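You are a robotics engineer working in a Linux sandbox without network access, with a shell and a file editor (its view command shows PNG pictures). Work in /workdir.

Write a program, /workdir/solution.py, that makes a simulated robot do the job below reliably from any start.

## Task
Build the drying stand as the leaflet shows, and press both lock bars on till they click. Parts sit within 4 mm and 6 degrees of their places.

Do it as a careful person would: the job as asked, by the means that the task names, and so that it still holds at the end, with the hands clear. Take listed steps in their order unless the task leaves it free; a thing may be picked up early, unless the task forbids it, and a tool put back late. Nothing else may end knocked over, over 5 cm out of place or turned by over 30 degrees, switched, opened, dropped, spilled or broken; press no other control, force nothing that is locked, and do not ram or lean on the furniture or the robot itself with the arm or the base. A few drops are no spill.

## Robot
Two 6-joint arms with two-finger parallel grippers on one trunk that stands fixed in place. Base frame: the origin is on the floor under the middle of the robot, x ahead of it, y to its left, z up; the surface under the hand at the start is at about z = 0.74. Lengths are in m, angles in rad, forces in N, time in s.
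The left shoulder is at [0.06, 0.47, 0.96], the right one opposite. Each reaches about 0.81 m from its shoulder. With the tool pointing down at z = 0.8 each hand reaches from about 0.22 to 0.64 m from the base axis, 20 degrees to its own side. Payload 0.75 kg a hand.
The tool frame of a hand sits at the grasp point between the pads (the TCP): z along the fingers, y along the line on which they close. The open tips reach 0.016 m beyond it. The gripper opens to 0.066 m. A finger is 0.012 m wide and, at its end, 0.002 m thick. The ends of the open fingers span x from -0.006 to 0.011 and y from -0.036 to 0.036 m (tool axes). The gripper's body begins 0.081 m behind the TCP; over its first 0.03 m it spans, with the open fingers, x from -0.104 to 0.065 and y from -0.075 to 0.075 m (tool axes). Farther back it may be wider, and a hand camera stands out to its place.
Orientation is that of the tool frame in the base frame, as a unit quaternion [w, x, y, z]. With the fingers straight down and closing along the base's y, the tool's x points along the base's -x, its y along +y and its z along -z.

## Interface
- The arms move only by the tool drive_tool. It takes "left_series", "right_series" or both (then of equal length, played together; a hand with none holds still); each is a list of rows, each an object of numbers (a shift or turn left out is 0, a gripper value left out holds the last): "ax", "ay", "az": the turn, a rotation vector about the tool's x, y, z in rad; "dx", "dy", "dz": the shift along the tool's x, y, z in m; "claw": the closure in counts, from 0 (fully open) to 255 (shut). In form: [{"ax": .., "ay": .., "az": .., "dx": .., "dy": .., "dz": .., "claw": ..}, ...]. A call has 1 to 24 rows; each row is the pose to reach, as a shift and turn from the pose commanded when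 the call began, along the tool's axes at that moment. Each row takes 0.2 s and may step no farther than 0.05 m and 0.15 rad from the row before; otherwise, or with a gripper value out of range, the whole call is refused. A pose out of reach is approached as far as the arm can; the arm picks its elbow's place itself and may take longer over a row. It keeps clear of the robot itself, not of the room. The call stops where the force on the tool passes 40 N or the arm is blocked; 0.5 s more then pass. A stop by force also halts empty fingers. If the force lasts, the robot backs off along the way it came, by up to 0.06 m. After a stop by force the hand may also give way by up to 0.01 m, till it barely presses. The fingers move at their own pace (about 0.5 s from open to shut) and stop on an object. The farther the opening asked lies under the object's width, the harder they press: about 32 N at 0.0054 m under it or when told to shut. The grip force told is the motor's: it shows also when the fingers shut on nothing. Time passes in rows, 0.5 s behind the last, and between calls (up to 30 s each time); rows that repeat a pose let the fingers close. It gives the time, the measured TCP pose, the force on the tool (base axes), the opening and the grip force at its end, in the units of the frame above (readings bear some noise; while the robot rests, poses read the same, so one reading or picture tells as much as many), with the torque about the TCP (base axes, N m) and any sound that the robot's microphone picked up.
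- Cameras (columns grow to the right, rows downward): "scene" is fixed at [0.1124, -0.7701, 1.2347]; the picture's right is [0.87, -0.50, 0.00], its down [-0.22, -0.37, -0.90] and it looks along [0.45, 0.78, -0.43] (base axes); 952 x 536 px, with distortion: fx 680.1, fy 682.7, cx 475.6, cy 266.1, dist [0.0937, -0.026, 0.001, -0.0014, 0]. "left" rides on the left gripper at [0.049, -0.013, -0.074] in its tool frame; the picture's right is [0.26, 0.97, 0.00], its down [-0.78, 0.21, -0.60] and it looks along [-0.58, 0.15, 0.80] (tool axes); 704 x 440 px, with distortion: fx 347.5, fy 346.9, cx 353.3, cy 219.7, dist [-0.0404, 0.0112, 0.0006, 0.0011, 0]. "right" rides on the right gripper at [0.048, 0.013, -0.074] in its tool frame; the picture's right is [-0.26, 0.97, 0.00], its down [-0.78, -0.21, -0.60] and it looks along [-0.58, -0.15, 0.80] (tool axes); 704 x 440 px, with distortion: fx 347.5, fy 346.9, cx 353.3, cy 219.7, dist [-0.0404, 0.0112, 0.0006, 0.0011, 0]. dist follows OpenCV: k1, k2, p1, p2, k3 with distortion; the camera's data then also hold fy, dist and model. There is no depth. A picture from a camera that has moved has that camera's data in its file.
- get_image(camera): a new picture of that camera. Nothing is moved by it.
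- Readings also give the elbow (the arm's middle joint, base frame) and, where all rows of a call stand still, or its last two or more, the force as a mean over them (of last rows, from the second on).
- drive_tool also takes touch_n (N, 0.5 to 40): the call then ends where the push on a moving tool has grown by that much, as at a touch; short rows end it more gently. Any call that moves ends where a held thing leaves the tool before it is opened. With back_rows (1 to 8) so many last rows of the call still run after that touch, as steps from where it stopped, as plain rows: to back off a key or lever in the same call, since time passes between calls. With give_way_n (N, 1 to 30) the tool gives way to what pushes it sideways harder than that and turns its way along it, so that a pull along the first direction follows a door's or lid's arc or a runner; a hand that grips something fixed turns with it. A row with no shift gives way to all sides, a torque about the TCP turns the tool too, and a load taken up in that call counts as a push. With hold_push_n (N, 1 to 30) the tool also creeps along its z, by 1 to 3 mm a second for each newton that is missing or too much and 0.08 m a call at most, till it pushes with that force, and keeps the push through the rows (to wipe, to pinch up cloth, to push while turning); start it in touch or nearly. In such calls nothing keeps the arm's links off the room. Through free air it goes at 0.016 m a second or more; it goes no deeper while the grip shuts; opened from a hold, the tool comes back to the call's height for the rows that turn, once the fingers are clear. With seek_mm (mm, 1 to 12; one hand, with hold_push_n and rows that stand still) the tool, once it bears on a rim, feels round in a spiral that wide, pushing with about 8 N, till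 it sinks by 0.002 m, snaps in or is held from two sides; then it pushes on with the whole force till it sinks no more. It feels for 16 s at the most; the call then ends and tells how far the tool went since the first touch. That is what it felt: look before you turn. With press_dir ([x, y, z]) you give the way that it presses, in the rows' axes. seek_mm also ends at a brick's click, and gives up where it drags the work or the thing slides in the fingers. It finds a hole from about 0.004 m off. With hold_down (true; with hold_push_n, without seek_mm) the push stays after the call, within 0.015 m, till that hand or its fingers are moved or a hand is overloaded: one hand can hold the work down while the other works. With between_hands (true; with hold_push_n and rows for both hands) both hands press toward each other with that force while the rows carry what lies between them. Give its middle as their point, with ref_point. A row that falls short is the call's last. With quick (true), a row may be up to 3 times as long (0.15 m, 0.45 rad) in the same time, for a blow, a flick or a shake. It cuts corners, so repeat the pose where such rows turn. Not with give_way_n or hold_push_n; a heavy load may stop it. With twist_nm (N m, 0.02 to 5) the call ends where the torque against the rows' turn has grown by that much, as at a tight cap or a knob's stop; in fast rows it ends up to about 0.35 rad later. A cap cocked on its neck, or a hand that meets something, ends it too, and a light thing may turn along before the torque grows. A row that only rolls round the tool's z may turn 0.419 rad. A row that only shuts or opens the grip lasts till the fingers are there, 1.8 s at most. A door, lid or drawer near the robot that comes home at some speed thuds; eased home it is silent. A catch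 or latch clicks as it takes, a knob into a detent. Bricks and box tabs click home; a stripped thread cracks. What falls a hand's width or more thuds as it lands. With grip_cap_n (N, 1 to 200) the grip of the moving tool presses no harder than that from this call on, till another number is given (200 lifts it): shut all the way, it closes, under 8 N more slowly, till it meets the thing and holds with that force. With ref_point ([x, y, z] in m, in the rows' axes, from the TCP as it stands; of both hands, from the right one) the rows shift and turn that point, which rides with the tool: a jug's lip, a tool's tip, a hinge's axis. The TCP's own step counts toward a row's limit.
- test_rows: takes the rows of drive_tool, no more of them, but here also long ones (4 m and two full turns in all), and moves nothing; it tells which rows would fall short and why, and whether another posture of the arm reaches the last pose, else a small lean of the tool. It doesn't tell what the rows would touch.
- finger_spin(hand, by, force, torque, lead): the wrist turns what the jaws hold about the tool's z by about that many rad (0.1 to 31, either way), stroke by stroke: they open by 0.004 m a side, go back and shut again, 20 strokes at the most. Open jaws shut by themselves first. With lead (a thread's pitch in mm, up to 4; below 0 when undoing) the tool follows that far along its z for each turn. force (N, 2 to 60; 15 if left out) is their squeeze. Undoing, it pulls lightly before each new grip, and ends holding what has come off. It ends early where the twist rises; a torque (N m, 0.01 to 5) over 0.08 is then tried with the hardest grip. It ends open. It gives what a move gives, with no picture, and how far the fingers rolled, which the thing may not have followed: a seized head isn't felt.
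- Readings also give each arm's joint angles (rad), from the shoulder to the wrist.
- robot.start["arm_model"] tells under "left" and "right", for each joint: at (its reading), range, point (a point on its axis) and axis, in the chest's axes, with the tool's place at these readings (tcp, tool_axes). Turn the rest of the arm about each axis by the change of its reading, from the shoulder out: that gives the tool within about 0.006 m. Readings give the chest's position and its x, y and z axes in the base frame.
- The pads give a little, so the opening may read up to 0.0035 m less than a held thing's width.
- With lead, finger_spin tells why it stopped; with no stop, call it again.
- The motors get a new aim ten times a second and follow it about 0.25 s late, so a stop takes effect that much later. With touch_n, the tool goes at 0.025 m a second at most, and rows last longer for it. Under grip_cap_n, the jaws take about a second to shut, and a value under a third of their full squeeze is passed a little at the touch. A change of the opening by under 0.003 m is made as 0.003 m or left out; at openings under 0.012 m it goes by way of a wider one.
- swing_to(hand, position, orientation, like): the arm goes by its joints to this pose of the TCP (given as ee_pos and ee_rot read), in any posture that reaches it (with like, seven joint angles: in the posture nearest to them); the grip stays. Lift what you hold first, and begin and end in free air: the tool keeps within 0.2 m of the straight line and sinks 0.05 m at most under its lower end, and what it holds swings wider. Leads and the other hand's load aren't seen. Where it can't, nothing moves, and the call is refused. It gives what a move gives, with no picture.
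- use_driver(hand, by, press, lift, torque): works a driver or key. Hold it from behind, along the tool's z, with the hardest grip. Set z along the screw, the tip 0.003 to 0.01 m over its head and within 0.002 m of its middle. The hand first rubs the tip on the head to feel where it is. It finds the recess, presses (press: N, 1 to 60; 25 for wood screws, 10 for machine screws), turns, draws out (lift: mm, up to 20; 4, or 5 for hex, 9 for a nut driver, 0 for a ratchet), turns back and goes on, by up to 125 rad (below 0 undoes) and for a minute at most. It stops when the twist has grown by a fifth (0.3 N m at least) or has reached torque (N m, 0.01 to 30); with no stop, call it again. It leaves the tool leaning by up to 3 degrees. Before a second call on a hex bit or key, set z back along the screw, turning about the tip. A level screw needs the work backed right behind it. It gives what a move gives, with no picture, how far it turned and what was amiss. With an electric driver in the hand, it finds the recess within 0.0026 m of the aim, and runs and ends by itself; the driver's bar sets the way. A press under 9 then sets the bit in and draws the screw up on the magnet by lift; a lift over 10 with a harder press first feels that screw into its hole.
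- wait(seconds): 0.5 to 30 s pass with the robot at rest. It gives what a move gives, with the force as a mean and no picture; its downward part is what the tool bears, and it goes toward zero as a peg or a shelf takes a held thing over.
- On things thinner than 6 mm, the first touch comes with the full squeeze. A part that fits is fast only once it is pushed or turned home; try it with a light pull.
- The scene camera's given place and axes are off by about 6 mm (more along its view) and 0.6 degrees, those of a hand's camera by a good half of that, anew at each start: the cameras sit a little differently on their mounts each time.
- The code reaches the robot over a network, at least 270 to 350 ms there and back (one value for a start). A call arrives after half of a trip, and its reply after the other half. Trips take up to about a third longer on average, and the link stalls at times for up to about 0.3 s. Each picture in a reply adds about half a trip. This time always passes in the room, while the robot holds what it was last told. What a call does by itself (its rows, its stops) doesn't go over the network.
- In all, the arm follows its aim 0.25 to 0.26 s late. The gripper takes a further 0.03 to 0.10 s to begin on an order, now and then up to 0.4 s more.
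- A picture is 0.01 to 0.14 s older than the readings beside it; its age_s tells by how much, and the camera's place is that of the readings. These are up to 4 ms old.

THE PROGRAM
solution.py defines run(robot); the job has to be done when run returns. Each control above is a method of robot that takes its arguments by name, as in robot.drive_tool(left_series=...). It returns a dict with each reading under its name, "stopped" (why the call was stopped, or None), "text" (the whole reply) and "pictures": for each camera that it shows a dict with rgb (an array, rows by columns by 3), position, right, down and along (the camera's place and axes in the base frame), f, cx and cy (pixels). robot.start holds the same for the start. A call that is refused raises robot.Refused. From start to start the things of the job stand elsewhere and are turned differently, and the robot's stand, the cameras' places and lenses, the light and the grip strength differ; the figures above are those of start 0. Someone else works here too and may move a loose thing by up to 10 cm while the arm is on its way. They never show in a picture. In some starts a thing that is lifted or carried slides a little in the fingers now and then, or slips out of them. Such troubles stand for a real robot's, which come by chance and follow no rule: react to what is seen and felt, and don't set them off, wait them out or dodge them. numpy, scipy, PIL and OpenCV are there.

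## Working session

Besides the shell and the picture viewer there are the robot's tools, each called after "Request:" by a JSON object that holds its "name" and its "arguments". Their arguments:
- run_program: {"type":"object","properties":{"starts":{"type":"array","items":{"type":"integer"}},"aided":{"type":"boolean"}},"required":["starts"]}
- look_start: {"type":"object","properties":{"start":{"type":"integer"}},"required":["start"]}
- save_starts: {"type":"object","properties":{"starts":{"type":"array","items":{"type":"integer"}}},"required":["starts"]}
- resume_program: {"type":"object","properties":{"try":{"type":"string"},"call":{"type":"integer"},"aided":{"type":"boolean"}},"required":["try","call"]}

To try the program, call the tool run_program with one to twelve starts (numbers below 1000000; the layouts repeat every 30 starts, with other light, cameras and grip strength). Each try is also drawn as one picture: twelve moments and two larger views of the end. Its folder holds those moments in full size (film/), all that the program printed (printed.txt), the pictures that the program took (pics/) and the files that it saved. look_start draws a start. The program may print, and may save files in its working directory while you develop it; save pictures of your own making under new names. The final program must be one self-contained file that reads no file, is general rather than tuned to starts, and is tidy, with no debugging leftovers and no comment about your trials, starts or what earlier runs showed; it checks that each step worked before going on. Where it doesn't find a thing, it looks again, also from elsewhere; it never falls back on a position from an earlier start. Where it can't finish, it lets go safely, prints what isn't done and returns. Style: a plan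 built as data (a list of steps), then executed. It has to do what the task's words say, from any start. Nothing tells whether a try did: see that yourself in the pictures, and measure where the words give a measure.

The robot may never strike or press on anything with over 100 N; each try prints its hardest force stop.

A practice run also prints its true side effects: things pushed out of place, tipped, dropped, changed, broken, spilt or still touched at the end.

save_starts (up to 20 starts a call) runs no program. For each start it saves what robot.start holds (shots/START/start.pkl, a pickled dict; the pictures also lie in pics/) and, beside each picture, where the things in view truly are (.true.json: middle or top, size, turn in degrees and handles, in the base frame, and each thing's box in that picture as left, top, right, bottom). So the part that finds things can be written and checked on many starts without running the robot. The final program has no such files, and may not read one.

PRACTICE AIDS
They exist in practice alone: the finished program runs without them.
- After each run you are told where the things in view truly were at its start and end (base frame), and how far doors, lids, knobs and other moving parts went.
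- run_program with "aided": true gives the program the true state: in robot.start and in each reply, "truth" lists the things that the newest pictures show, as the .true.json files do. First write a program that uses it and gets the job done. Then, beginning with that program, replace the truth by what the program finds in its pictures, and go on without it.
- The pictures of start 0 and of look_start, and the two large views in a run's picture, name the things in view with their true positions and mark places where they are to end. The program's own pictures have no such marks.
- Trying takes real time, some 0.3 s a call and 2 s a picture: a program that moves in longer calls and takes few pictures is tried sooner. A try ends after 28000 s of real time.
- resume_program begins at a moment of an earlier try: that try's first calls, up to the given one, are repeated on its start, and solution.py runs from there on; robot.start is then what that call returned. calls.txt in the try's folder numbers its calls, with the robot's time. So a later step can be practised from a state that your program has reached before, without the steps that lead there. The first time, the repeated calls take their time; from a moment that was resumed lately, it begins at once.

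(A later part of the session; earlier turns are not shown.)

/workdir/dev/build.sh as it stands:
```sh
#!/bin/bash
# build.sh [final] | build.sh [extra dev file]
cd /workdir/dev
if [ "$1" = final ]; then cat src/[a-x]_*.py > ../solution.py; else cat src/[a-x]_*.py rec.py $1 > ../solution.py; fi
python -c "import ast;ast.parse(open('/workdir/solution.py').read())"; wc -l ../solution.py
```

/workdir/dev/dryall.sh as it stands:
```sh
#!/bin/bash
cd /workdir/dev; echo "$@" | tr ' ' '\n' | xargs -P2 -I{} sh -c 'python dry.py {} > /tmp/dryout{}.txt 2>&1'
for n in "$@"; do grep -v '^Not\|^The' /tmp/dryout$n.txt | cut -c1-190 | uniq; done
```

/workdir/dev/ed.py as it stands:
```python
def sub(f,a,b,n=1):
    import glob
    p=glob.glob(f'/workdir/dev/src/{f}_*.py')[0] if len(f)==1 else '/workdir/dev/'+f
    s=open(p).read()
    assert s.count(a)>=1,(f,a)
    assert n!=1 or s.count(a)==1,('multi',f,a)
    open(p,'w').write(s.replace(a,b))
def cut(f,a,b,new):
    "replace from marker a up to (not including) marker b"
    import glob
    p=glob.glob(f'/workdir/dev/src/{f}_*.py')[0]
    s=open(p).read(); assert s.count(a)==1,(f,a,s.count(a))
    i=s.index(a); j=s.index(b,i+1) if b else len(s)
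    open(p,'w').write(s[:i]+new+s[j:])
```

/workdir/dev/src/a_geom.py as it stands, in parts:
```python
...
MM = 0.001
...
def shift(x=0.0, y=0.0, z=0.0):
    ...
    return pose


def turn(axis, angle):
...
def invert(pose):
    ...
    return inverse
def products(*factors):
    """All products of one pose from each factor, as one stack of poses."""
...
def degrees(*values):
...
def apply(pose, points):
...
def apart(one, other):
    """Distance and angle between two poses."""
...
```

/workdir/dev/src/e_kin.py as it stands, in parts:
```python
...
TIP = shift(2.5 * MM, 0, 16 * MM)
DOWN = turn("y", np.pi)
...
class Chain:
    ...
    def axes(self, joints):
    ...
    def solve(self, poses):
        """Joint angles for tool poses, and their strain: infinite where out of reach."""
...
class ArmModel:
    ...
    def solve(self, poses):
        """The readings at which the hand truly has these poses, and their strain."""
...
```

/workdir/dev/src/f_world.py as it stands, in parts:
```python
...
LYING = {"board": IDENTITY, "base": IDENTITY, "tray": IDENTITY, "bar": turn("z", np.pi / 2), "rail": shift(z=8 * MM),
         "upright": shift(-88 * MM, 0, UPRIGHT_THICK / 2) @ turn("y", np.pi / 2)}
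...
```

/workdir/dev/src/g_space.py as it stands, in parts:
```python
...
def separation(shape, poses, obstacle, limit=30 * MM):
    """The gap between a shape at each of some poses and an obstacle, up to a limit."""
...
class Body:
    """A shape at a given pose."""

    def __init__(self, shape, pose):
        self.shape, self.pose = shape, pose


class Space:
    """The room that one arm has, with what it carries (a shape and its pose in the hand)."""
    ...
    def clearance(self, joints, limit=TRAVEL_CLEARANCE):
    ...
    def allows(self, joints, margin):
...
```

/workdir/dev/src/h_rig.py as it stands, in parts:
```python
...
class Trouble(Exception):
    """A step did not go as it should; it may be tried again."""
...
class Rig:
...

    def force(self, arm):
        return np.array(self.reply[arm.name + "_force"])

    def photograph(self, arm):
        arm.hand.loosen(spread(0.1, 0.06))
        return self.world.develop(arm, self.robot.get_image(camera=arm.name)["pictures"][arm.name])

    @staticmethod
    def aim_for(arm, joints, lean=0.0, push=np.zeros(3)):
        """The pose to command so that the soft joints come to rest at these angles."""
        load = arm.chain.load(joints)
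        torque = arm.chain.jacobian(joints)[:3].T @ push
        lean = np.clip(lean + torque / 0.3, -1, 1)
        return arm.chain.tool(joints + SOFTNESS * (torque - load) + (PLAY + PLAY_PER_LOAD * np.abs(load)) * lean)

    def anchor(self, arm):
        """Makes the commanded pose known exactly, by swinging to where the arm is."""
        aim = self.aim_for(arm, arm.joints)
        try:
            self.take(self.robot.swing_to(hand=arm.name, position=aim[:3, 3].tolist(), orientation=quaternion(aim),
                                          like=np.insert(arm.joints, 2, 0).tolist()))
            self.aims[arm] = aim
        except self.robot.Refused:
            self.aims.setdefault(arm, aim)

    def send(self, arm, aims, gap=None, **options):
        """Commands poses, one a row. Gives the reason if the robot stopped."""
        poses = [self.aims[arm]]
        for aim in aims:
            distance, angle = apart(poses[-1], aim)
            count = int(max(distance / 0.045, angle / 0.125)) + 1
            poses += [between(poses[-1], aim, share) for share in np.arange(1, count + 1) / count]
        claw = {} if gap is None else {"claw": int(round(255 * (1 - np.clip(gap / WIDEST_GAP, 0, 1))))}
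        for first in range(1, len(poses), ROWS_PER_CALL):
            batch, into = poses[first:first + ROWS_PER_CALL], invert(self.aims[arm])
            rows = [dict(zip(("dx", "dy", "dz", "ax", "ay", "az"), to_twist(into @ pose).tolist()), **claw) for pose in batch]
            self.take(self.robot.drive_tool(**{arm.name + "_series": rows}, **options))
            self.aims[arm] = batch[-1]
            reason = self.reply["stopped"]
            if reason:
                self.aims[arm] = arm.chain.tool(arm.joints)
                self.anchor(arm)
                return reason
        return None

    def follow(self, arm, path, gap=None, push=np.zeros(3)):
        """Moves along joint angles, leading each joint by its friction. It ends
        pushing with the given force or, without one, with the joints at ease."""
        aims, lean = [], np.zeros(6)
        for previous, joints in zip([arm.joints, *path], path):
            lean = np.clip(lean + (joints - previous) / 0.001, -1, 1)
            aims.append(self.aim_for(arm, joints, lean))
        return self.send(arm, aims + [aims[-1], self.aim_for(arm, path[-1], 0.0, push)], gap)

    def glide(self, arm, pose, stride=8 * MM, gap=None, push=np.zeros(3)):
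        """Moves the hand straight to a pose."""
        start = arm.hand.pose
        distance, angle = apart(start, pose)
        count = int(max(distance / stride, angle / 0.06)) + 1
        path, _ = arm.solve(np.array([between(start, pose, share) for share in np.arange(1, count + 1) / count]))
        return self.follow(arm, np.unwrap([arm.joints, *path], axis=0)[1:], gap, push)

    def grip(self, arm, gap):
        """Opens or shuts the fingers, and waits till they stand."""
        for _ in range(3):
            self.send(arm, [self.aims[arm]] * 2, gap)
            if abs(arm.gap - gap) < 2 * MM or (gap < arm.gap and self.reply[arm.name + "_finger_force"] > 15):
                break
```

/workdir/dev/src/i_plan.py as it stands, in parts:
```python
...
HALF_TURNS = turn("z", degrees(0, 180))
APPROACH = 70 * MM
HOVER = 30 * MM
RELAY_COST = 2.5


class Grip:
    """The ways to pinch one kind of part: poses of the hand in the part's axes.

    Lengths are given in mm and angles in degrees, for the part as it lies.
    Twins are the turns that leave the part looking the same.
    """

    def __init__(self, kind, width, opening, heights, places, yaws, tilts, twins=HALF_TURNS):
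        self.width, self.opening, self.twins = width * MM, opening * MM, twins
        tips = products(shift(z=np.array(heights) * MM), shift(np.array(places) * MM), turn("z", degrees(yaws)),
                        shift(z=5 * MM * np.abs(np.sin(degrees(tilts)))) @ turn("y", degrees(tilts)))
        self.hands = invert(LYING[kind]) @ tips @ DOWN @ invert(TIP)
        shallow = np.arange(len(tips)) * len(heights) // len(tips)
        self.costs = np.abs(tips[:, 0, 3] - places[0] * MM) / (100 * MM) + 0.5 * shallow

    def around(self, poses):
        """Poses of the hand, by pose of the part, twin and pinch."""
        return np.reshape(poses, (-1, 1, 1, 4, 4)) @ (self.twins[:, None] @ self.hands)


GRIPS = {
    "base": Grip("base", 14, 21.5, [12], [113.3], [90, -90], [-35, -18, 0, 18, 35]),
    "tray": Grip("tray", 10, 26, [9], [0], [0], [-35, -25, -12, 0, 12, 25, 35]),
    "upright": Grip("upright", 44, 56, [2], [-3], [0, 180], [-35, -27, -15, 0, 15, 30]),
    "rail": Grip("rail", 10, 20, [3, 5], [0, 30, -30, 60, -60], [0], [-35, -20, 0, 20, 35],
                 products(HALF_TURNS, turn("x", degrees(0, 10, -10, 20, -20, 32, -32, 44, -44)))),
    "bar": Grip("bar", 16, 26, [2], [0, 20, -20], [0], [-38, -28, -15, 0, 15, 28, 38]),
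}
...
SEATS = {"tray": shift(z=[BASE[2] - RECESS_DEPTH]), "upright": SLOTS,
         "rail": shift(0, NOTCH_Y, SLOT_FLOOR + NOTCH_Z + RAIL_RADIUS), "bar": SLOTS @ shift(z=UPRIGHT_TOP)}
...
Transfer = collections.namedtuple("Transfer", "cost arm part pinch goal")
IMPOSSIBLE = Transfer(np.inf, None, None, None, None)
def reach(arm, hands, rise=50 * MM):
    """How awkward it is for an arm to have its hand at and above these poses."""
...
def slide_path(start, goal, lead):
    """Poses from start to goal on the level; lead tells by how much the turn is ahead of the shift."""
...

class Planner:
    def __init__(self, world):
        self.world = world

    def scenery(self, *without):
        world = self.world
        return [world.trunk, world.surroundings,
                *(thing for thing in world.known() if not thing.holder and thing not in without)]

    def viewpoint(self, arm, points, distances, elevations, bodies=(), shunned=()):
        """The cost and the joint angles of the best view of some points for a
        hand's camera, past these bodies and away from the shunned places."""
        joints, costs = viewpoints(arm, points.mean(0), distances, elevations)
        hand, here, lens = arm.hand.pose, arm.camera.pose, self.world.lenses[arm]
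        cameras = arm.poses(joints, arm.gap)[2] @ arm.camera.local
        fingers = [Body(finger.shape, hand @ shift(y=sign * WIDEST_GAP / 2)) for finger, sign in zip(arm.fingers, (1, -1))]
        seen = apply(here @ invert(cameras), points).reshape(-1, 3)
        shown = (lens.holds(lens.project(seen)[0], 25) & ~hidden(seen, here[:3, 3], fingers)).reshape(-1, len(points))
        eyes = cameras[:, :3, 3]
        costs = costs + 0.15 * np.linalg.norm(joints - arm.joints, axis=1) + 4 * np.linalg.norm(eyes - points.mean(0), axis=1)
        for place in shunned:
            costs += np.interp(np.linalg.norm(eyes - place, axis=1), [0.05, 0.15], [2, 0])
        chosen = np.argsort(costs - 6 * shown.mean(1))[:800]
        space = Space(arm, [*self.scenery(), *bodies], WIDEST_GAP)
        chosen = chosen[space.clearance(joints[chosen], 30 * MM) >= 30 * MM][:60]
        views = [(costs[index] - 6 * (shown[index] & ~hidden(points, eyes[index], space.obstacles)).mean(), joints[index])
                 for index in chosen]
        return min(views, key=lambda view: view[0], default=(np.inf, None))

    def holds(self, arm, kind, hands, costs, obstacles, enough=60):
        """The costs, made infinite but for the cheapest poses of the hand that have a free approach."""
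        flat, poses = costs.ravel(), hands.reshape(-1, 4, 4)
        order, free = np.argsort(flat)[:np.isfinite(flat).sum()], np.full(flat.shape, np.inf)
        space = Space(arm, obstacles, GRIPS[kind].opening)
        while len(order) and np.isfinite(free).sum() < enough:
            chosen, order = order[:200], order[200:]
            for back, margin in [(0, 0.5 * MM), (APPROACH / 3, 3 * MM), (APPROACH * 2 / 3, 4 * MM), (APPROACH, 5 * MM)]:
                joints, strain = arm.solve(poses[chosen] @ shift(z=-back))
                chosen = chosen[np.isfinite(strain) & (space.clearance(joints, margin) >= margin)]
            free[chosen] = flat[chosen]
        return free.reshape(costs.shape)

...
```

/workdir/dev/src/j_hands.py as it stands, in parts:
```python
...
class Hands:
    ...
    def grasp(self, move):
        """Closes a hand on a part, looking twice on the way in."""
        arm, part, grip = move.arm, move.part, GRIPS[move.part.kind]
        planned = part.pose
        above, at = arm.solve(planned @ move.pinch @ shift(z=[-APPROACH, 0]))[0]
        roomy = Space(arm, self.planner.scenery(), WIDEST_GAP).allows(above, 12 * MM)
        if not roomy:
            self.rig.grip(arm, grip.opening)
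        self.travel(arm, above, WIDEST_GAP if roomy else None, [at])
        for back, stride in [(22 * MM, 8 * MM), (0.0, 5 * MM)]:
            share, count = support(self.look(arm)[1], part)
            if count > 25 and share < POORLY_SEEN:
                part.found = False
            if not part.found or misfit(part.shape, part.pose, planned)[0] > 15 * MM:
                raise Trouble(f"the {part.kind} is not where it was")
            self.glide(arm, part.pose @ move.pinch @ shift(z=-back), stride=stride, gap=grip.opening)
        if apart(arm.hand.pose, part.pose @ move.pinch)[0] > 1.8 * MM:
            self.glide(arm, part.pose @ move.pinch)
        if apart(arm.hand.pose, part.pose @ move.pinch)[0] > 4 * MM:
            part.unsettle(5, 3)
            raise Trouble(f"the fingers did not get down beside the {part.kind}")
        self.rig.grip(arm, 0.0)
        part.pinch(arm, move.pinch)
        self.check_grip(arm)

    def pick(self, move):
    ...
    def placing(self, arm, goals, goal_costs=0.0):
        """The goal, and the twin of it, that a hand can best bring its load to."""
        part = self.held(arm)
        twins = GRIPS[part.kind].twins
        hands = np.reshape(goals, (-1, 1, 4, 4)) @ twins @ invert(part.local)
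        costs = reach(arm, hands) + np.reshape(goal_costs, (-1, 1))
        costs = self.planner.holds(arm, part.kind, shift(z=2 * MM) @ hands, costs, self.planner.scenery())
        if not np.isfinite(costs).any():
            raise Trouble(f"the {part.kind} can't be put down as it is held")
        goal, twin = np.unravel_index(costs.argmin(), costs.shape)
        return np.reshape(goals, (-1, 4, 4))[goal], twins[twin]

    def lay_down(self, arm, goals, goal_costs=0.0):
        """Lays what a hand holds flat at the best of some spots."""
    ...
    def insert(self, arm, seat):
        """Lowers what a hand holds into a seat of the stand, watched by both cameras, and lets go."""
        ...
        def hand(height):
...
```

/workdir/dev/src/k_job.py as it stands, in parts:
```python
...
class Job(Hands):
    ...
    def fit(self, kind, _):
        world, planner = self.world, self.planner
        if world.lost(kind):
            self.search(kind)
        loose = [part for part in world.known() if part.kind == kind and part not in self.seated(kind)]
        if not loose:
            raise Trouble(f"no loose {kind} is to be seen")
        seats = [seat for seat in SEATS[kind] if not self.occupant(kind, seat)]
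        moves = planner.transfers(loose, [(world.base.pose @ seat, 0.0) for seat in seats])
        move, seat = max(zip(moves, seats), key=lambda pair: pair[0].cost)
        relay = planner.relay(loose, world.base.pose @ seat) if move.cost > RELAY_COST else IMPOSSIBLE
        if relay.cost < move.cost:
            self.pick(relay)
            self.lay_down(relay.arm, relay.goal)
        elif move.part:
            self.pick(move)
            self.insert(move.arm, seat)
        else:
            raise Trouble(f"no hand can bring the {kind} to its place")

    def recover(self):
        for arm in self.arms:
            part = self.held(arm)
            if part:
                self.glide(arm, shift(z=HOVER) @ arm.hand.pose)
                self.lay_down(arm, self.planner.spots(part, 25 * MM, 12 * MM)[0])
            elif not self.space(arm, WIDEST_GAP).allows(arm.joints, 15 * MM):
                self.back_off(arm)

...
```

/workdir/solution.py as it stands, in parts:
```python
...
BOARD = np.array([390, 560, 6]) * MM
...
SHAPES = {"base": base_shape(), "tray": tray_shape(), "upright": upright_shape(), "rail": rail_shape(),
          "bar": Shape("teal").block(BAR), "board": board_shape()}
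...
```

```bash
cd /workdir/dev; python - <<'EOF'
from ed import *
cut('i','class Grip:','    def around','''class Grip:
    """The ways to pinch one kind of part: poses of the hand in the part's axes.

    Lengths are given in mm and angles in degrees, for the part as it lies.
    Twins are the turns that leave the part looking the same.
    """

    def __init__(self, kind, width, opening, height, places, yaws, tilts, twins=HALF_TURNS):
        self.width, self.opening, self.twins = width * MM, opening * MM, twins
        tips = products(shift(np.array(places) * MM, 0, height * MM), turn("z", degrees(yaws)),
                        shift(z=5 * MM * np.abs(np.sin(degrees(tilts)))) @ turn("y", degrees(tilts)))
        self.hands = invert(LYING[kind]) @ tips @ DOWN @ invert(TIP)
        self.costs = np.abs(tips[:, 0, 3] - places[0] * MM) / (100 * MM)

''')
sub('i','21.5, [12],','21.5, 12,'); sub('i','26, [9],','26, 9,'); sub('i','56, [2],','56, 2,'); sub('i','20, [3, 5],','20, 3,'); sub('i','26, [2],','26, 2,')
sub('i','HOVER = 30 * MM\n','LAST_STRETCH = 5 * MM\nHOVER = 30 * MM\nWORST_COST = 15.0\n')
cut('i','class Planner:','    def viewpoint','''class Planner:
    """Plans for the parts as they lie or, in a rehearsal, for stand-ins of them."""

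    def __init__(self, world, stand_ins=None):
        self.world, self.stand_ins = world, stand_ins
        self.arms = list(world.arms.values())

    def parts(self, *without):
        parts = self.stand_ins or [part for part in self.world.parts if part.found and not part.holder]
        return [part for part in parts if part not in without]

    def scenery(self, *without):
        world = self.world
        return [world.trunk, world.surroundings, world.board, *self.parts(*without)]

''')
cut('i','    def holds(self',None,'''    @staticmethod
    def approachable(arm, kind, hands, costs, obstacles, short=0.0, enough=40):
        """The costs, made infinite but for the cheapest poses that the open hand can get to, or that far short of."""
        flat, poses = costs.ravel(), hands.reshape(-1, 4, 4)
        order, free = np.argsort(flat)[:np.isfinite(flat).sum()], np.full(flat.shape, np.inf)
        space = Space(arm, obstacles, GRIPS[kind].opening)
        while len(order) and np.isfinite(free).sum() < enough:
            chosen, order = order[:150], order[150:]
            for back, margin in [(short, 0.5 * MM), (APPROACH / 2, 4 * MM), (APPROACH, 5 * MM)]:
                joints, strain = arm.solve(poses[chosen] @ shift(z=-back))
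                chosen = chosen[np.isfinite(strain) & (space.clearance(joints, margin) >= margin)]
            free[chosen] = flat[chosen]
        return free.reshape(costs.shape)

    def picks(self, arm, part):
        """The cost of picking a part up, by twin and pinch."""
        hands = GRIPS[part.kind].around(part.pose)[0]
        costs = reach(arm, hands) + GRIPS[part.kind].costs
        return self.approachable(arm, part.kind, hands, costs, self.scenery(part), LAST_STRETCH)

    def places(self, arm, kind, goals, obstacles, extra=0.0):
        """The cost of putting a part down, by goal, twin and pinch."""
        hands = GRIPS[kind].around(goals)
        return self.approachable(arm, kind, hands, reach(arm, hands) + extra, obstacles)

    def transfers(self, parts, targets):
        """For each target (goals, their costs and further obstacles) the best
        way to bring one of the parts to one of its goals."""
        kind, best = parts[0].kind, [IMPOSSIBLE] * len(targets)
        for arm in self.arms:
            picks = np.array([self.picks(arm, part) for part in parts])
            for index, (goals, goal_costs, obstacles) in enumerate(targets):
                totals = self.places(arm, kind, goals, self.scenery(*parts) + obstacles,
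                                     picks.min((0, 1)) + np.reshape(goal_costs, (-1, 1, 1)))
                if totals.min(initial=np.inf) < best[index].cost:
                    goal, _, pinch = np.unravel_index(totals.argmin(), totals.shape)
                    part, twin = np.unravel_index(picks[..., pinch].argmin(), picks.shape[:2])
                    hold = GRIPS[kind].twins[twin] @ GRIPS[kind].hands[pinch]
                    best[index] = Transfer(totals.min(), arm, parts[part], hold, goals[goal])
        return best

    def spots(self, part, others, spacing, room, turns=360):
        """Poses at which a part could lie on the board with some room around it, and the room there."""
        xs, ys = (np.arange(-size / 2, size / 2, spacing) for size in BOARD[:2])
        poses = products(shift(xs), shift(y=ys), turn("z", degrees(np.arange(0, turns, 15))), LYING[part.kind])
        poses = poses[(np.abs(apply(poses, part.shape.vertices)[..., :2]) < BOARD[:2] / 2).all((1, 2))]
        poses, rooms = self.world.board.pose @ poses, np.full(len(poses), np.inf)
        for other in [self.world.cradles, *others]:
            rooms = np.minimum(rooms, separation(part.shape, poses, other))
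            poses, rooms = poses[rooms > room], rooms[rooms > room]
        return poses, rooms

    def relay(self, part, goal):
        """The best way to lay a part down where a new pinch can bring it to a goal."""
        spots, rooms = self.spots(part, self.parts(part), 25 * MM, 12 * MM, 360 if part.kind == "upright" else 180)
        if part.kind == "rail":
            spots, rooms = (array[::1 + len(array) // 100] for array in (spots, rooms))
        onward, obstacles = np.full(len(spots), np.inf), self.scenery(part)
        hands = GRIPS[part.kind].around(spots)
        for arm in self.arms:
            totals = reach(arm, hands) + self.places(arm, part.kind, goal, obstacles)[0].min(0)
            totals[totals > totals.min((1, 2), keepdims=True)] = np.inf
            onward = np.minimum(onward, self.approachable(arm, part.kind, hands, totals, obstacles, enough=600).min((1, 2)))
        costs = onward + np.interp(rooms, [12 * MM, 30 * MM], [0.6, 0]) + RELAY_COST / 2
        return self.transfers([part], [(spots[costs < np.inf], costs[costs < np.inf], [])])[0]

    def next_move(self, parts, goals):
        """The next move toward filling the goals with the parts, and which goal it fills (None for a relay).
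        The goal that would be the hardest to fill last is taken first."""
        rest = [[Body(parts[0].shape, other) for other in goals if other is not goal] for goal in goals]
        moves = self.transfers(parts, [(goal[None], 0.0, bodies) for goal, bodies in zip(goals * 2, [[]] * len(goals) + rest)])
        index = int(np.minimum([move.cost for move in moves], WORST_COST).reshape(2, -1).sum(0).argmax())
        if moves[index].cost > RELAY_COST:
            if min(move.cost for move in moves) > RELAY_COST and parts[0].kind == "upright":
                index = int(np.argmax([min(self.places(arm, "upright", goal, self.scenery(*parts) + bodies).min() for arm in self.arms)
                                       for goal, bodies in zip(goals, rest)]))
            relay = min((self.relay(part, goals[index]) for part in parts[:2]), key=lambda move: move.cost)
            if relay.cost < moves[index].cost:
                return relay, None
        return moves[index], index

    def rehearse(self, base, kind):
        """The cost of fitting the parts of one kind with the base at a pose and all earlier kinds fitted."""
        earlier = list(SEATS)[:list(SEATS).index(kind)]
        stand_ins = [Body(part.shape, part.pose, part.kind) for part in self.parts() if part.kind not in ["base", *earlier]]
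        loose, goals = [part for part in stand_ins if part.kind == kind], list(base @ SEATS[kind])
        stand_ins += [Body(SHAPES["base"], base), *(Body(SHAPES[each], base @ seat) for each in earlier for seat in SEATS[each])]
        planner, total = Planner(self.world, stand_ins), 0.0
        for _ in range(2 * len(loose)):
            move, index = planner.next_move(loose, goals) if loose else (IMPOSSIBLE, None)
            if move.cost == np.inf:
                break
            total, move.part.pose = total + move.cost, move.goal
            if index is not None:
                loose.remove(move.part)
                del goals[index]
        return total + WORST_COST * len(loose)

    def estimate(self, bases, kind):
        """The same by reach alone, for many poses of the base."""
        parts, grip = [part.pose for part in self.parts() if part.kind == kind], GRIPS[kind]
        if not parts:
            return 0.0
        table = WORST_COST
        for arm in self.arms:
            picks = reach(arm, grip.around(parts)).min(1)[:, None, None] + grip.costs
            places = np.array([reach(arm, grip.around(bases @ seat)).min(1) for seat in SEATS[kind]])
            relayed = places.min(-1) + np.minimum(picks.min(-1), 2 * RELAY_COST) + RELAY_COST
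            table = np.minimum(table, np.minimum((places + picks).min(-1), relayed))
        return np.min([table[range(len(parts)), order].sum(0)
                       for order in itertools.permutations(range(len(SEATS[kind])), len(parts))], 0)

    def slide(self, goal, fitted):
        """The best way to draw the base to a pose, with the base's path as the move's goal."""
        base, grip, options = self.world.base, GRIPS["base"], []
        for twin, lead in itertools.product(grip.twins, (0, 0.25, -0.25, 0.5, -0.5)):
            path = slide_path(base.pose, goal @ twin, lead)
            rooms = np.min([separation(base.shape, path, other) for other in [self.world.cradles, *self.parts(*fitted)]], 0)
            if rooms.min() < min(5 * MM, rooms[0] - 0.5 * MM):
                continue
            hands = grip.around(path).reshape(len(path), -1, 4, 4)
            for arm in self.arms:
                joints = arm.solve(hands)[0]
                costs = reach(arm, hands).max(0) + 0.3 * apart(path[0], path[-1])[1] + 0.3 * abs(lead)
                for index in np.flatnonzero(np.isfinite(costs) & (np.abs(np.diff(joints, axis=0)).max((0, 2)) < 1)):
                    options.append((Transfer(costs[index], arm, base, invert(path[0]) @ hands[0, index], path), joints[:, index]))
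        for move, joints in sorted(options, key=lambda option: option[0].cost):
            if Space(move.arm, self.scenery(*fitted), grip.opening).allows(joints, 3 * MM):
                return move
        return IMPOSSIBLE

    def base_move(self, kinds):
        """A slide of the base that makes fitting these kinds of parts easier by more than it costs, or None."""
        base, best = self.world.base, None
        fitted = [part for part in self.parts() if base in (part, part.parent)]
        bound = sum(self.rehearse(base.pose, kind) for kind in kinds) - RELAY_COST
        spots, rooms = self.spots(base, self.parts(*fitted), 15 * MM, 8 * MM, turns=180)
        cramp, corners = np.interp(rooms, [8 * MM, 20 * MM], [1, 0]), apply(spots, base.shape.vertices)
        estimates = {kind: self.estimate(spots, kind) + np.zeros(len(spots)) for kind in kinds}
        hopes = sum(estimates.values()) + cramp
        for tried in range(30):
            if hopes.min(initial=np.inf) + 0.4 * tried >= bound:
                break
            index = hopes.argmin()
            move = self.slide(spots[index], fitted)
            total = hopes[index] + move.cost
            for kind in sorted(kinds, key=["tray", "bar", "upright", "rail"].index):
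                if total < bound:
                    total += self.rehearse(spots[index], kind) - estimates[kind][index]
            if total < bound:
                best, bound = move._replace(cost=total), total
            hopes[np.linalg.norm(corners - corners[index], axis=2).max(1) < 25 * MM] = np.inf
        return best


''')
sub('g','''    def __init__(self, shape, pose):
        self.shape, self.pose = shape, pose''','''    def __init__(self, shape, pose, kind=None):
        self.shape, self.pose, self.kind = shape, pose, kind''')
sub('j','self.planner.holds(','self.planner.approachable(')
cut('k','        moves = planner.transfers','    def recover','''        move, index = planner.next_move(loose, [world.base.pose @ seat for seat in seats])
        if move.cost == np.inf:
            raise Trouble(f"no hand can bring the {kind} to its place")
        self.pick(move)
        if index is None:
            self.lay_down(move.arm, move.goal)
        else:
            self.insert(move.arm, seats[index])

''')
sub('j','(0.0, 5 * MM)]','(LAST_STRETCH, 5 * MM)]')
sub('j','''        if apart(arm.hand.pose, part.pose @ move.pinch)[0] > 1.8 * MM:
            self.glide(arm, part.pose @ move.pinch)
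''','''        self.glide(arm, part.pose @ move.pinch, gap=grip.width + 4 * MM)
        if apart(arm.hand.pose, part.pose @ move.pinch)[0] > 1.8 * MM:
            self.glide(arm, part.pose @ move.pinch)
''')
EOF
time ./dryall.sh 0 4 6 13 17 22 24 7
```

```text
0 cpu 30 robot 484 r:bas1.8 r:tra0.6 r:bas17.5 r:upr0.7 r:upr2.8 > r:upr0.9 l:rai3.5 l:rai1.7 l:rai1.3 l:rai0.9 r:bar3.8 l:bar1.0
4 cpu 14 robot 473 l:tra1.5 r:upr3.0 > r:upr0.9 l:upr0.9 l:rai1.1 l:rai0.7 l:rai0.5 l:rai0.3 r:bar1.4 l:bar0.5
6 cpu 48 robot 471 r:tra2.5 r:bas12.9 r:upr4.6 r:upr3.0 > r:upr1.8 l:rai0.8 l:rai0.5 l:rai0.4 l:rai0.4 r:bar0.8 r:bar0.4
13 cpu 26 robot 520 l:tra2.2 l:bas11.3 r:upr3.0 > l:upr0.9 r:upr0.7 l:rai0.9 l:rai0.5 l:rai0.3 l:rai0.2 r:bar1.2 l:bar0.4
17 cpu 21 robot 455 r:tra0.6 r:upr1.5 r:upr2.3 > r:upr0.9 l:rai1.4 l:rai1.0 l:rai0.8 l:rai0.7 l:bar1.1 r:bar0.5
22 cpu 23 robot 539 r:tra2.0 r:upr2.2 > l:upr0.7 r:upr2.7 > r:upr1.0 l:rai1.9 l:rai1.7 l:rai1.3 l:rai1.2 l:bar0.9 r:bar0.6
24 cpu 14 robot 455 l:tra0.5 r:upr2.6 > r:upr0.6 l:upr0.6 l:rai0.5 l:rai0.3 l:rai0.2 l:rai0.2 r:bar1.7 l:bar0.3
7 cpu 19 robot 513 r:tra-0.0 r:upr0.7 r:upr1.2 r:rai0.5 r:rai0.8 r:rai1.3 r:rai2.3 r:bar1.7 r:bar0.2
real	1m44.395s
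user	3m4.093s
sys	0m10.464s
```

```bash
cd /workdir/dev; ./build.sh; cat > rep.sh <<'EOF'
#!/bin/bash
cd /workdir/runs
for d in $(ls -d $1_start* | sort -t t -k3 -n); do echo "== ${d#*start} $(grep -c ' grasp ' $d/events.txt) grasps $(grep -c SOUND $d/events.txt) sounds $(grep -h '^The stand\|^Not done' $d/printed.txt | cut -c1-50) $(tail -1 $d/events.txt | cut -d' ' -f1-3)"; grep -h 'TROUBLE\|STOP\|REFUSED\|Error' $d/events.txt | cut -c1-130 | head -${2:-5}; done
EOF
chmod +x rep.sh
```

```text
2018 ../solution.py
```

Request:
{"name": "run_program", "arguments": {"starts": [0,2,7,13,17,24], "aided": true}}

```text
start 0: the program ran to its end; ended at 480 s after 186 calls; force stops 1, the hardest at 40 N; side effects: none; picture: runs/011_start0/film.png
truly, at the start (base frame, m): bamboo stand base middle [0.583, -0.09, 0.758], turned -90.0 degrees; drip tray middle [0.418, -0.09, 0.76], turned -88.0 degrees; stand upright middle [0.425, -0.298, 0.752], turned 2.0 degrees; stand upright middle [0.621, -0.298, 0.752], turned 2.0 degrees; bamboo rail middle [0.503, 0.169, 0.756], turned 0.0 degrees; bamboo rail middle [0.503, 0.135, 0.756], turned 0.0 degrees; bamboo rail middle [0.503, 0.101, 0.756], turned 0.0 degrees; bamboo rail middle [0.503, 0.067, 0.756], turned 0.0 degrees; lock bar middle [0.418, 0.026, 0.753], turned -90.0 degrees; lock bar middle [0.418, -0.206, 0.753], turned -90.0 degrees; yellow t-shirt middle [0.571, 0.349, 0.772], its own corners (two of the hem, then the upper outer ends) [[0.492, 0.345, 0.741], [0.564, 0.353, 0.741], [0.62, 0.251, 0.741], [0.516, 0.426, 0.741]], the middle of its top edge [0.655, 0.327, 0.745], 20% lying open; stand parts board middle [0.523, -0.09, 0.748], turned -90.0 degrees
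truly, at the end (base frame, m): bamboo stand base middle [0.553, -0.073, 0.758], turned -120.0 degrees; drip tray middle [0.552, -0.074, 0.779], turned -120.0 degrees; stand upright middle [0.426, -0.297, 0.752], turned 1.0 degrees; stand upright middle [0.622, -0.297, 0.752], turned 1.0 degrees; bamboo rail middle [0.504, 0.17, 0.755], turned 0.0 degrees; bamboo rail middle [0.504, 0.136, 0.755], turned 0.0 degrees; bamboo rail middle [0.504, 0.102, 0.755], turned 0.0 degrees; bamboo rail middle [0.505, 0.069, 0.756], turned 0.0 degrees; lock bar middle [0.419, 0.028, 0.753], turned -90.0 degrees; lock bar middle [0.419, -0.204, 0.753], turned -90.0 degrees; stand parts board middle [0.525, -0.088, 0.748], turned -90.0 degrees; yellow t-shirt middle [0.571, 0.349, 0.772], its own corners (two of the hem, then the upper outer ends) [[0.492, 0.345, 0.741], [0.564, 0.353, 0.741], [0.62, 0.251, 0.741], [0.516, 0.426, 0.741]], the middle of its top edge [0.655, 0.327, 0.745], 20% lying open; drying stand leaflet middle [0.868, -0.055, 0.873], turned -95.0 degrees
truly, parts that move: blue mailer right inner wall turns from 90 (shut) to 0 (open) degrees: 0 at the start, 0 to 0 on the way, 0 at the end

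start 2: the program ran to its end; ended at 652 s after 313 calls; force stops 0; side effects: none; picture: runs/011_start2/film.png
truly, at the start (base frame, m): bamboo stand base middle [0.483, -0.04, 0.758], turned -90.0 degrees; drip tray middle [0.318, -0.04, 0.76], turned -88.0 degrees; stand upright middle [0.326, -0.248, 0.752], turned 2.0 degrees; stand upright middle [0.522, -0.248, 0.752], turned 2.0 degrees; bamboo rail middle [0.403, 0.219, 0.756], turned 0.0 degrees; bamboo rail middle [0.403, 0.185, 0.756], turned 0.0 degrees; bamboo rail middle [0.403, 0.151, 0.756], turned 0.0 degrees; bamboo rail middle [0.403, 0.117, 0.756], turned 0.0 degrees; lock bar middle [0.318, 0.076, 0.753], turned -90.0 degrees; lock bar middle [0.318, -0.156, 0.753], turned -90.0 degrees; stand parts board middle [0.423, -0.04, 0.748], turned -90.0 degrees; yellow t-shirt middle [0.471, 0.4, 0.772], its own corners (two of the hem, then the upper outer ends) [[0.392, 0.395, 0.741], [0.464, 0.404, 0.741], [0.52, 0.301, 0.741], [0.416, 0.476, 0.741]], the middle of its top edge [0.555, 0.377, 0.745], 20% lying open
truly, at the end (base frame, m): bamboo stand base middle [0.483, -0.04, 0.758], turned -90.0 degrees; drip tray middle [0.483, -0.04, 0.779], turned -90.0 degrees; stand upright middle [0.483, 0.06, 0.834], turned 90.0 degrees; stand upright middle [0.483, -0.14, 0.835], turned 90.0 degrees; bamboo rail middle [0.531, -0.041, 0.9], turned 90.0 degrees; bamboo rail middle [0.435, -0.04, 0.9], turned -90.0 degrees; bamboo rail middle [0.499, -0.041, 0.9], turned -90.0 degrees; bamboo rail middle [0.467, -0.041, 0.9], turned -90.0 degrees; lock bar middle [0.483, 0.06, 0.916], turned -90.0 degrees; lock bar middle [0.483, -0.14, 0.916], turned -90.0 degrees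; yellow t-shirt middle [0.471, 0.4, 0.772], its own corners (two of the hem, then the upper outer ends) [[0.392, 0.395, 0.741], [0.464, 0.404, 0.741], [0.52, 0.301, 0.741], [0.416, 0.476, 0.741]], the middle of its top edge [0.555, 0.377, 0.745], 20% lying open

start 7: the program ran to its end; ended at 397 s after 180 calls; force stops 0; side effects: none; picture: runs/011_start7/film.png
truly, at the start (base frame, m): bamboo stand base middle [0.483, -0.14, 0.758], turned -90.0 degrees; drip tray middle [0.318, -0.14, 0.76], turned -88.0 degrees; stand upright middle [0.326, -0.348, 0.752], turned 2.0 degrees; stand upright middle [0.522, -0.348, 0.752], turned 2.0 degrees; bamboo rail middle [0.403, 0.119, 0.756], turned 0.0 degrees; bamboo rail middle [0.403, 0.085, 0.756], turned 0.0 degrees; bamboo rail middle [0.403, 0.051, 0.756], turned 0.0 degrees; bamboo rail middle [0.403, 0.017, 0.756], turned 0.0 degrees; lock bar middle [0.318, -0.024, 0.753], turned -90.0 degrees; lock bar middle [0.318, -0.256, 0.753], turned -90.0 degrees; stand parts board middle [0.423, -0.14, 0.748], turned -90.0 degrees; yellow t-shirt middle [0.471, 0.3, 0.772], its own corners (two of the hem, then the upper outer ends) [[0.392, 0.295, 0.741], [0.464, 0.304, 0.741], [0.52, 0.201, 0.741], [0.416, 0.376, 0.741]], the middle of its top edge [0.555, 0.277, 0.745], 20% lying open
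truly, at the end (base frame, m): bamboo stand base middle [0.483, -0.14, 0.758], turned -90.0 degrees; drip tray middle [0.483, -0.14, 0.779], turned 90.0 degrees; stand upright middle [0.483, -0.04, 0.834], turned 89.0 degrees; stand upright middle [0.483, -0.24, 0.834], turned 90.0 degrees; bamboo rail middle [0.403, 0.119, 0.756], turned 0.0 degrees; bamboo rail middle [0.403, 0.085, 0.756], turned 0.0 degrees; bamboo rail middle [0.403, 0.051, 0.756], turned 0.0 degrees; bamboo rail middle [0.531, -0.14, 0.9], turned 90.0 degrees; lock bar middle [0.318, -0.024, 0.753], turned -90.0 degrees; lock bar middle [0.318, -0.256, 0.753], turned -90.0 degrees; drying stand leaflet middle [0.753, -0.179, 0.873], turned -91.0 degrees; stand parts board middle [0.423, -0.14, 0.748], turned -90.0 degrees; yellow t-shirt middle [0.471, 0.3, 0.772], its own corners (two of the hem, then the upper outer ends) [[0.392, 0.295, 0.741], [0.464, 0.304, 0.741], [0.52, 0.201, 0.741], [0.416, 0.376, 0.741]], the middle of its top edge [0.555, 0.277, 0.745], 20% lying open; folded yellow t-shirt middle [0.498, 0.561, 0.771], turned -89.0 degrees; folded yellow t-shirt middle [0.508, 0.565, 0.75], turned -91.0 degrees

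start 13: the program ran to its end; ended at 236 s after 120 calls; force stops 1, the hardest at 40 N; side effects: none; picture: runs/011_start13/film.png
truly, at the start (base frame, m): bamboo stand base middle [0.598, 0.069, 0.758], turned -8.0 degrees; drip tray middle [0.368, 0.06, 0.76], turned -88.0 degrees; stand upright middle [0.375, -0.148, 0.752], turned 2.0 degrees; stand upright middle [0.571, -0.148, 0.752], turned 2.0 degrees; bamboo rail middle [0.453, 0.319, 0.756], turned 0.0 degrees; bamboo rail middle [0.453, 0.285, 0.756], turned 0.0 degrees; bamboo rail middle [0.453, 0.251, 0.756], turned 0.0 degrees; bamboo rail middle [0.453, 0.217, 0.756], turned 0.0 degrees; lock bar middle [0.368, 0.176, 0.753], turned -90.0 degrees; lock bar middle [0.368, -0.056, 0.753], turned -90.0 degrees; yellow t-shirt middle [0.521, 0.499, 0.772], its own corners (two of the hem, then the upper outer ends) [[0.442, 0.495, 0.741], [0.514, 0.503, 0.741], [0.57, 0.401, 0.741], [0.466, 0.576, 0.741]], the middle of its top edge [0.605, 0.477, 0.745], 20% lying open; stand parts board middle [0.473, 0.06, 0.748], turned -90.0 degrees
truly, at the end (base frame, m): bamboo stand base middle [0.569, 0.076, 0.758], turned -40.0 degrees; drip tray middle [0.569, 0.077, 0.779], turned -40.0 degrees; stand upright middle [0.376, -0.148, 0.752], turned 3.0 degrees; stand upright middle [0.572, -0.148, 0.752], turned 3.0 degrees; bamboo rail middle [0.454, 0.318, 0.756], turned 0.0 degrees; bamboo rail middle [0.454, 0.285, 0.756], turned 0.0 degrees; bamboo rail middle [0.454, 0.251, 0.756], turned 0.0 degrees; bamboo rail middle [0.454, 0.216, 0.756], turned 0.0 degrees; lock bar middle [0.369, 0.176, 0.753], turned -90.0 degrees; lock bar middle [0.369, -0.057, 0.753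], turned -89.0 degrees; stand parts board middle [0.474, 0.06, 0.748], turned -90.0 degrees; yellow t-shirt middle [0.521, 0.499, 0.772], its own corners (two of the hem, then the upper outer ends) [[0.442, 0.495, 0.741], [0.514, 0.503, 0.741], [0.57, 0.401, 0.741], [0.466, 0.576, 0.741]], the middle of its top edge [0.605, 0.477, 0.745], 20% lying open

start 17: the program ran to its end; ended at 592 s after 276 calls; force stops 0; side effects: none; picture: runs/011_start17/film.png
truly, at the start (base frame, m): bamboo stand base middle [0.483, -0.04, 0.758], turned -90.0 degrees; drip tray middle [0.318, -0.04, 0.76], turned -88.0 degrees; stand upright middle [0.325, -0.248, 0.752], turned 2.0 degrees; stand upright middle [0.521, -0.248, 0.752], turned 2.0 degrees; bamboo rail middle [0.403, 0.219, 0.756], turned 0.0 degrees; bamboo rail middle [0.415, 0.249, 0.748], turned 0.0 degrees; bamboo rail middle [0.403, 0.151, 0.756], turned 0.0 degrees; bamboo rail middle [0.403, 0.117, 0.756], turned 0.0 degrees; lock bar middle [0.318, 0.076, 0.753], turned -90.0 degrees; lock bar middle [0.318, -0.156, 0.753], turned -90.0 degrees; stand parts board middle [0.423, -0.04, 0.748], turned -90.0 degrees; yellow t-shirt middle [0.471, 0.399, 0.772], its own corners (two of the hem, then the upper outer ends) [[0.392, 0.395, 0.741], [0.464, 0.403, 0.741], [0.52, 0.301, 0.741], [0.416, 0.476, 0.741]], the middle of its top edge [0.555, 0.377, 0.745], 20% lying open; drying stand leaflet middle [0.766, 0.048, 0.873], turned -85.0 degrees
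truly, at the end (base frame, m): bamboo stand base middle [0.483, -0.04, 0.758], turned -90.0 degrees; drip tray middle [0.484, -0.039, 0.779], turned -90.0 degrees; stand upright middle [0.483, 0.06, 0.834], turned 90.0 degrees; stand upright middle [0.483, -0.14, 0.834], turned 90.0 degrees; bamboo rail middle [0.531, -0.04, 0.9], turned 90.0 degrees; bamboo rail middle [0.415, 0.249, 0.748], turned 0.0 degrees; bamboo rail middle [0.468, -0.037, 0.9], turned -90.0 degrees; bamboo rail middle [0.5, -0.04, 0.9], turned -90.0 degrees; lock bar middle [0.318, 0.076, 0.753], turned -90.0 degrees; lock bar middle [0.318, -0.156, 0.753], turned -90.0 degrees; stand parts board middle [0.423, -0.04, 0.748], turned -90.0 degrees; drying stand leaflet middle [0.766, 0.048, 0.873], turned -85.0 degrees; yellow t-shirt middle [0.471, 0.399, 0.772], its own corners (two of the hem, then the upper outer ends) [[0.392, 0.395, 0.741], [0.464, 0.403, 0.741], [0.52, 0.301, 0.741], [0.416, 0.476, 0.741]], the middle of its top edge [0.555, 0.377, 0.745], 20% lying open
truly, parts that move: blue mailer right inner wall turns from 90 (shut) to 0 (open) degrees: 0 at the start, 0 to 0 on the way, 0 at the end

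start 24: the program ran to its end; ended at 713 s after 356 calls; force stops 0; side effects: none; picture: runs/011_start24/film.png
truly, at the start (base frame, m): bamboo stand base middle [0.483, 0.06, 0.758], turned -90.0 degrees; drip tray middle [0.318, 0.06, 0.76], turned -88.0 degrees; stand upright middle [0.325, -0.148, 0.752], turned 2.0 degrees; stand upright middle [0.521, -0.148, 0.752], turned 2.0 degrees; bamboo rail middle [0.403, 0.319, 0.756], turned 0.0 degrees; bamboo rail middle [0.403, 0.285, 0.756], turned 0.0 degrees; bamboo rail middle [0.403, 0.251, 0.756], turned 0.0 degrees; bamboo rail middle [0.403, 0.217, 0.756], turned 0.0 degrees; lock bar middle [0.318, 0.176, 0.753], turned -90.0 degrees; lock bar middle [0.318, -0.056, 0.753], turned -90.0 degrees; stand parts board middle [0.423, 0.06, 0.748], turned -90.0 degrees; yellow t-shirt middle [0.471, 0.499, 0.772], its own corners (two of the hem, then the upper outer ends) [[0.392, 0.495, 0.741], [0.464, 0.503, 0.741], [0.52, 0.401, 0.741], [0.416, 0.576, 0.741]], the middle of its top edge [0.555, 0.477, 0.745], 20% lying open; drying stand leaflet middle [0.75, 0.07, 0.873], turned -91.0 degrees
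truly, at the end (base frame, m): bamboo stand base middle [0.483, 0.06, 0.758], turned -90.0 degrees; drip tray middle [0.482, 0.061, 0.779], turned -90.0 degrees; stand upright middle [0.483, 0.16, 0.834], turned -90.0 degrees; stand upright middle [0.482, -0.04, 0.834], turned 90.0 degrees; bamboo rail middle [0.499, 0.061, 0.9], turned 90.0 degrees; bamboo rail middle [0.531, 0.061, 0.9], turned 90.0 degrees; bamboo rail middle [0.467, 0.061, 0.9], turned 90.0 degrees; bamboo rail middle [0.435, 0.06, 0.9], turned -90.0 degrees; lock bar middle [0.483, 0.16, 0.917], turned 90.0 degrees; lock bar middle [0.482, -0.04, 0.916], turned -90.0 degrees; yellow t-shirt middle [0.471, 0.499, 0.772], its own corners (two of the hem, then the upper outer ends) [[0.392, 0.495, 0.741], [0.464, 0.503, 0.741], [0.52, 0.401, 0.741], [0.416, 0.576, 0.741]], the middle of its top edge [0.555, 0.477, 0.745], 20% lying open; stand parts board middle [0.423, 0.06, 0.748], turned -90.0 degrees
```

```bash
cd /workdir/dev; ./rep.sh 011
```

```text
== 0 2 grasps 0 sounds Not done: lay the tray into the base; bring the ba c186 L52 t480
c67 L14 t134 STOP stopped in row 17 (right hand): the force on the tool passed its limit at 40 N (the readings are from after the 
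c72 L15 t141 TROUBLE the right arm was stopped: stopped in row 17 (right hand): the force on the tool passed its limit at 40 N (th
== 2 10 grasps 0 sounds The stand is built. c313 L63 t652
== 7 8 grasps 0 sounds Not done: lay rail 2 into its notches; lay rail 3  c180 L41 t397
c148 L32 t323 TROUBLE the rail has left the fingers
c159 L35 t348 TROUBLE the rail has left the fingers
c170 L38 t373 TROUBLE the rail has left the fingers
c180 L41 t397 TROUBLE the rail has left the fingers
== 13 6 grasps 0 sounds Not done: lay the tray into the base; bring the ba c120 L28 t235
c15 L5 t30 STOP stopped in row 6 (left hand): the force on the tool passed its limit at 40 N (the readings are from after the stop
c16 L5 t31 TROUBLE the left arm was stopped: stopped in row 6 (left hand): the force on the tool passed its limit at 40 N (the rea
c19 L6 t35 TROUBLE the tray is not where it was
c26 L8 t46 TROUBLE the fingers did not get down beside the tray
c104 L24 t197 STOP stopped in row 23 (left hand): the arm was blocked; the commanded pose is now the measured one
== 17 7 grasps 0 sounds Not done: lay rail 4 into its notches; set lock ba c276 L65 t591
== 24 13 grasps 0 sounds The stand is built. c356 L74 t713
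c17 L6 t40 TROUBLE the tray is not where it was
c317 L67 t632 STOP stopped in row 5 (left hand): the held thing left the tool; the commanded pose is now the measured one
```

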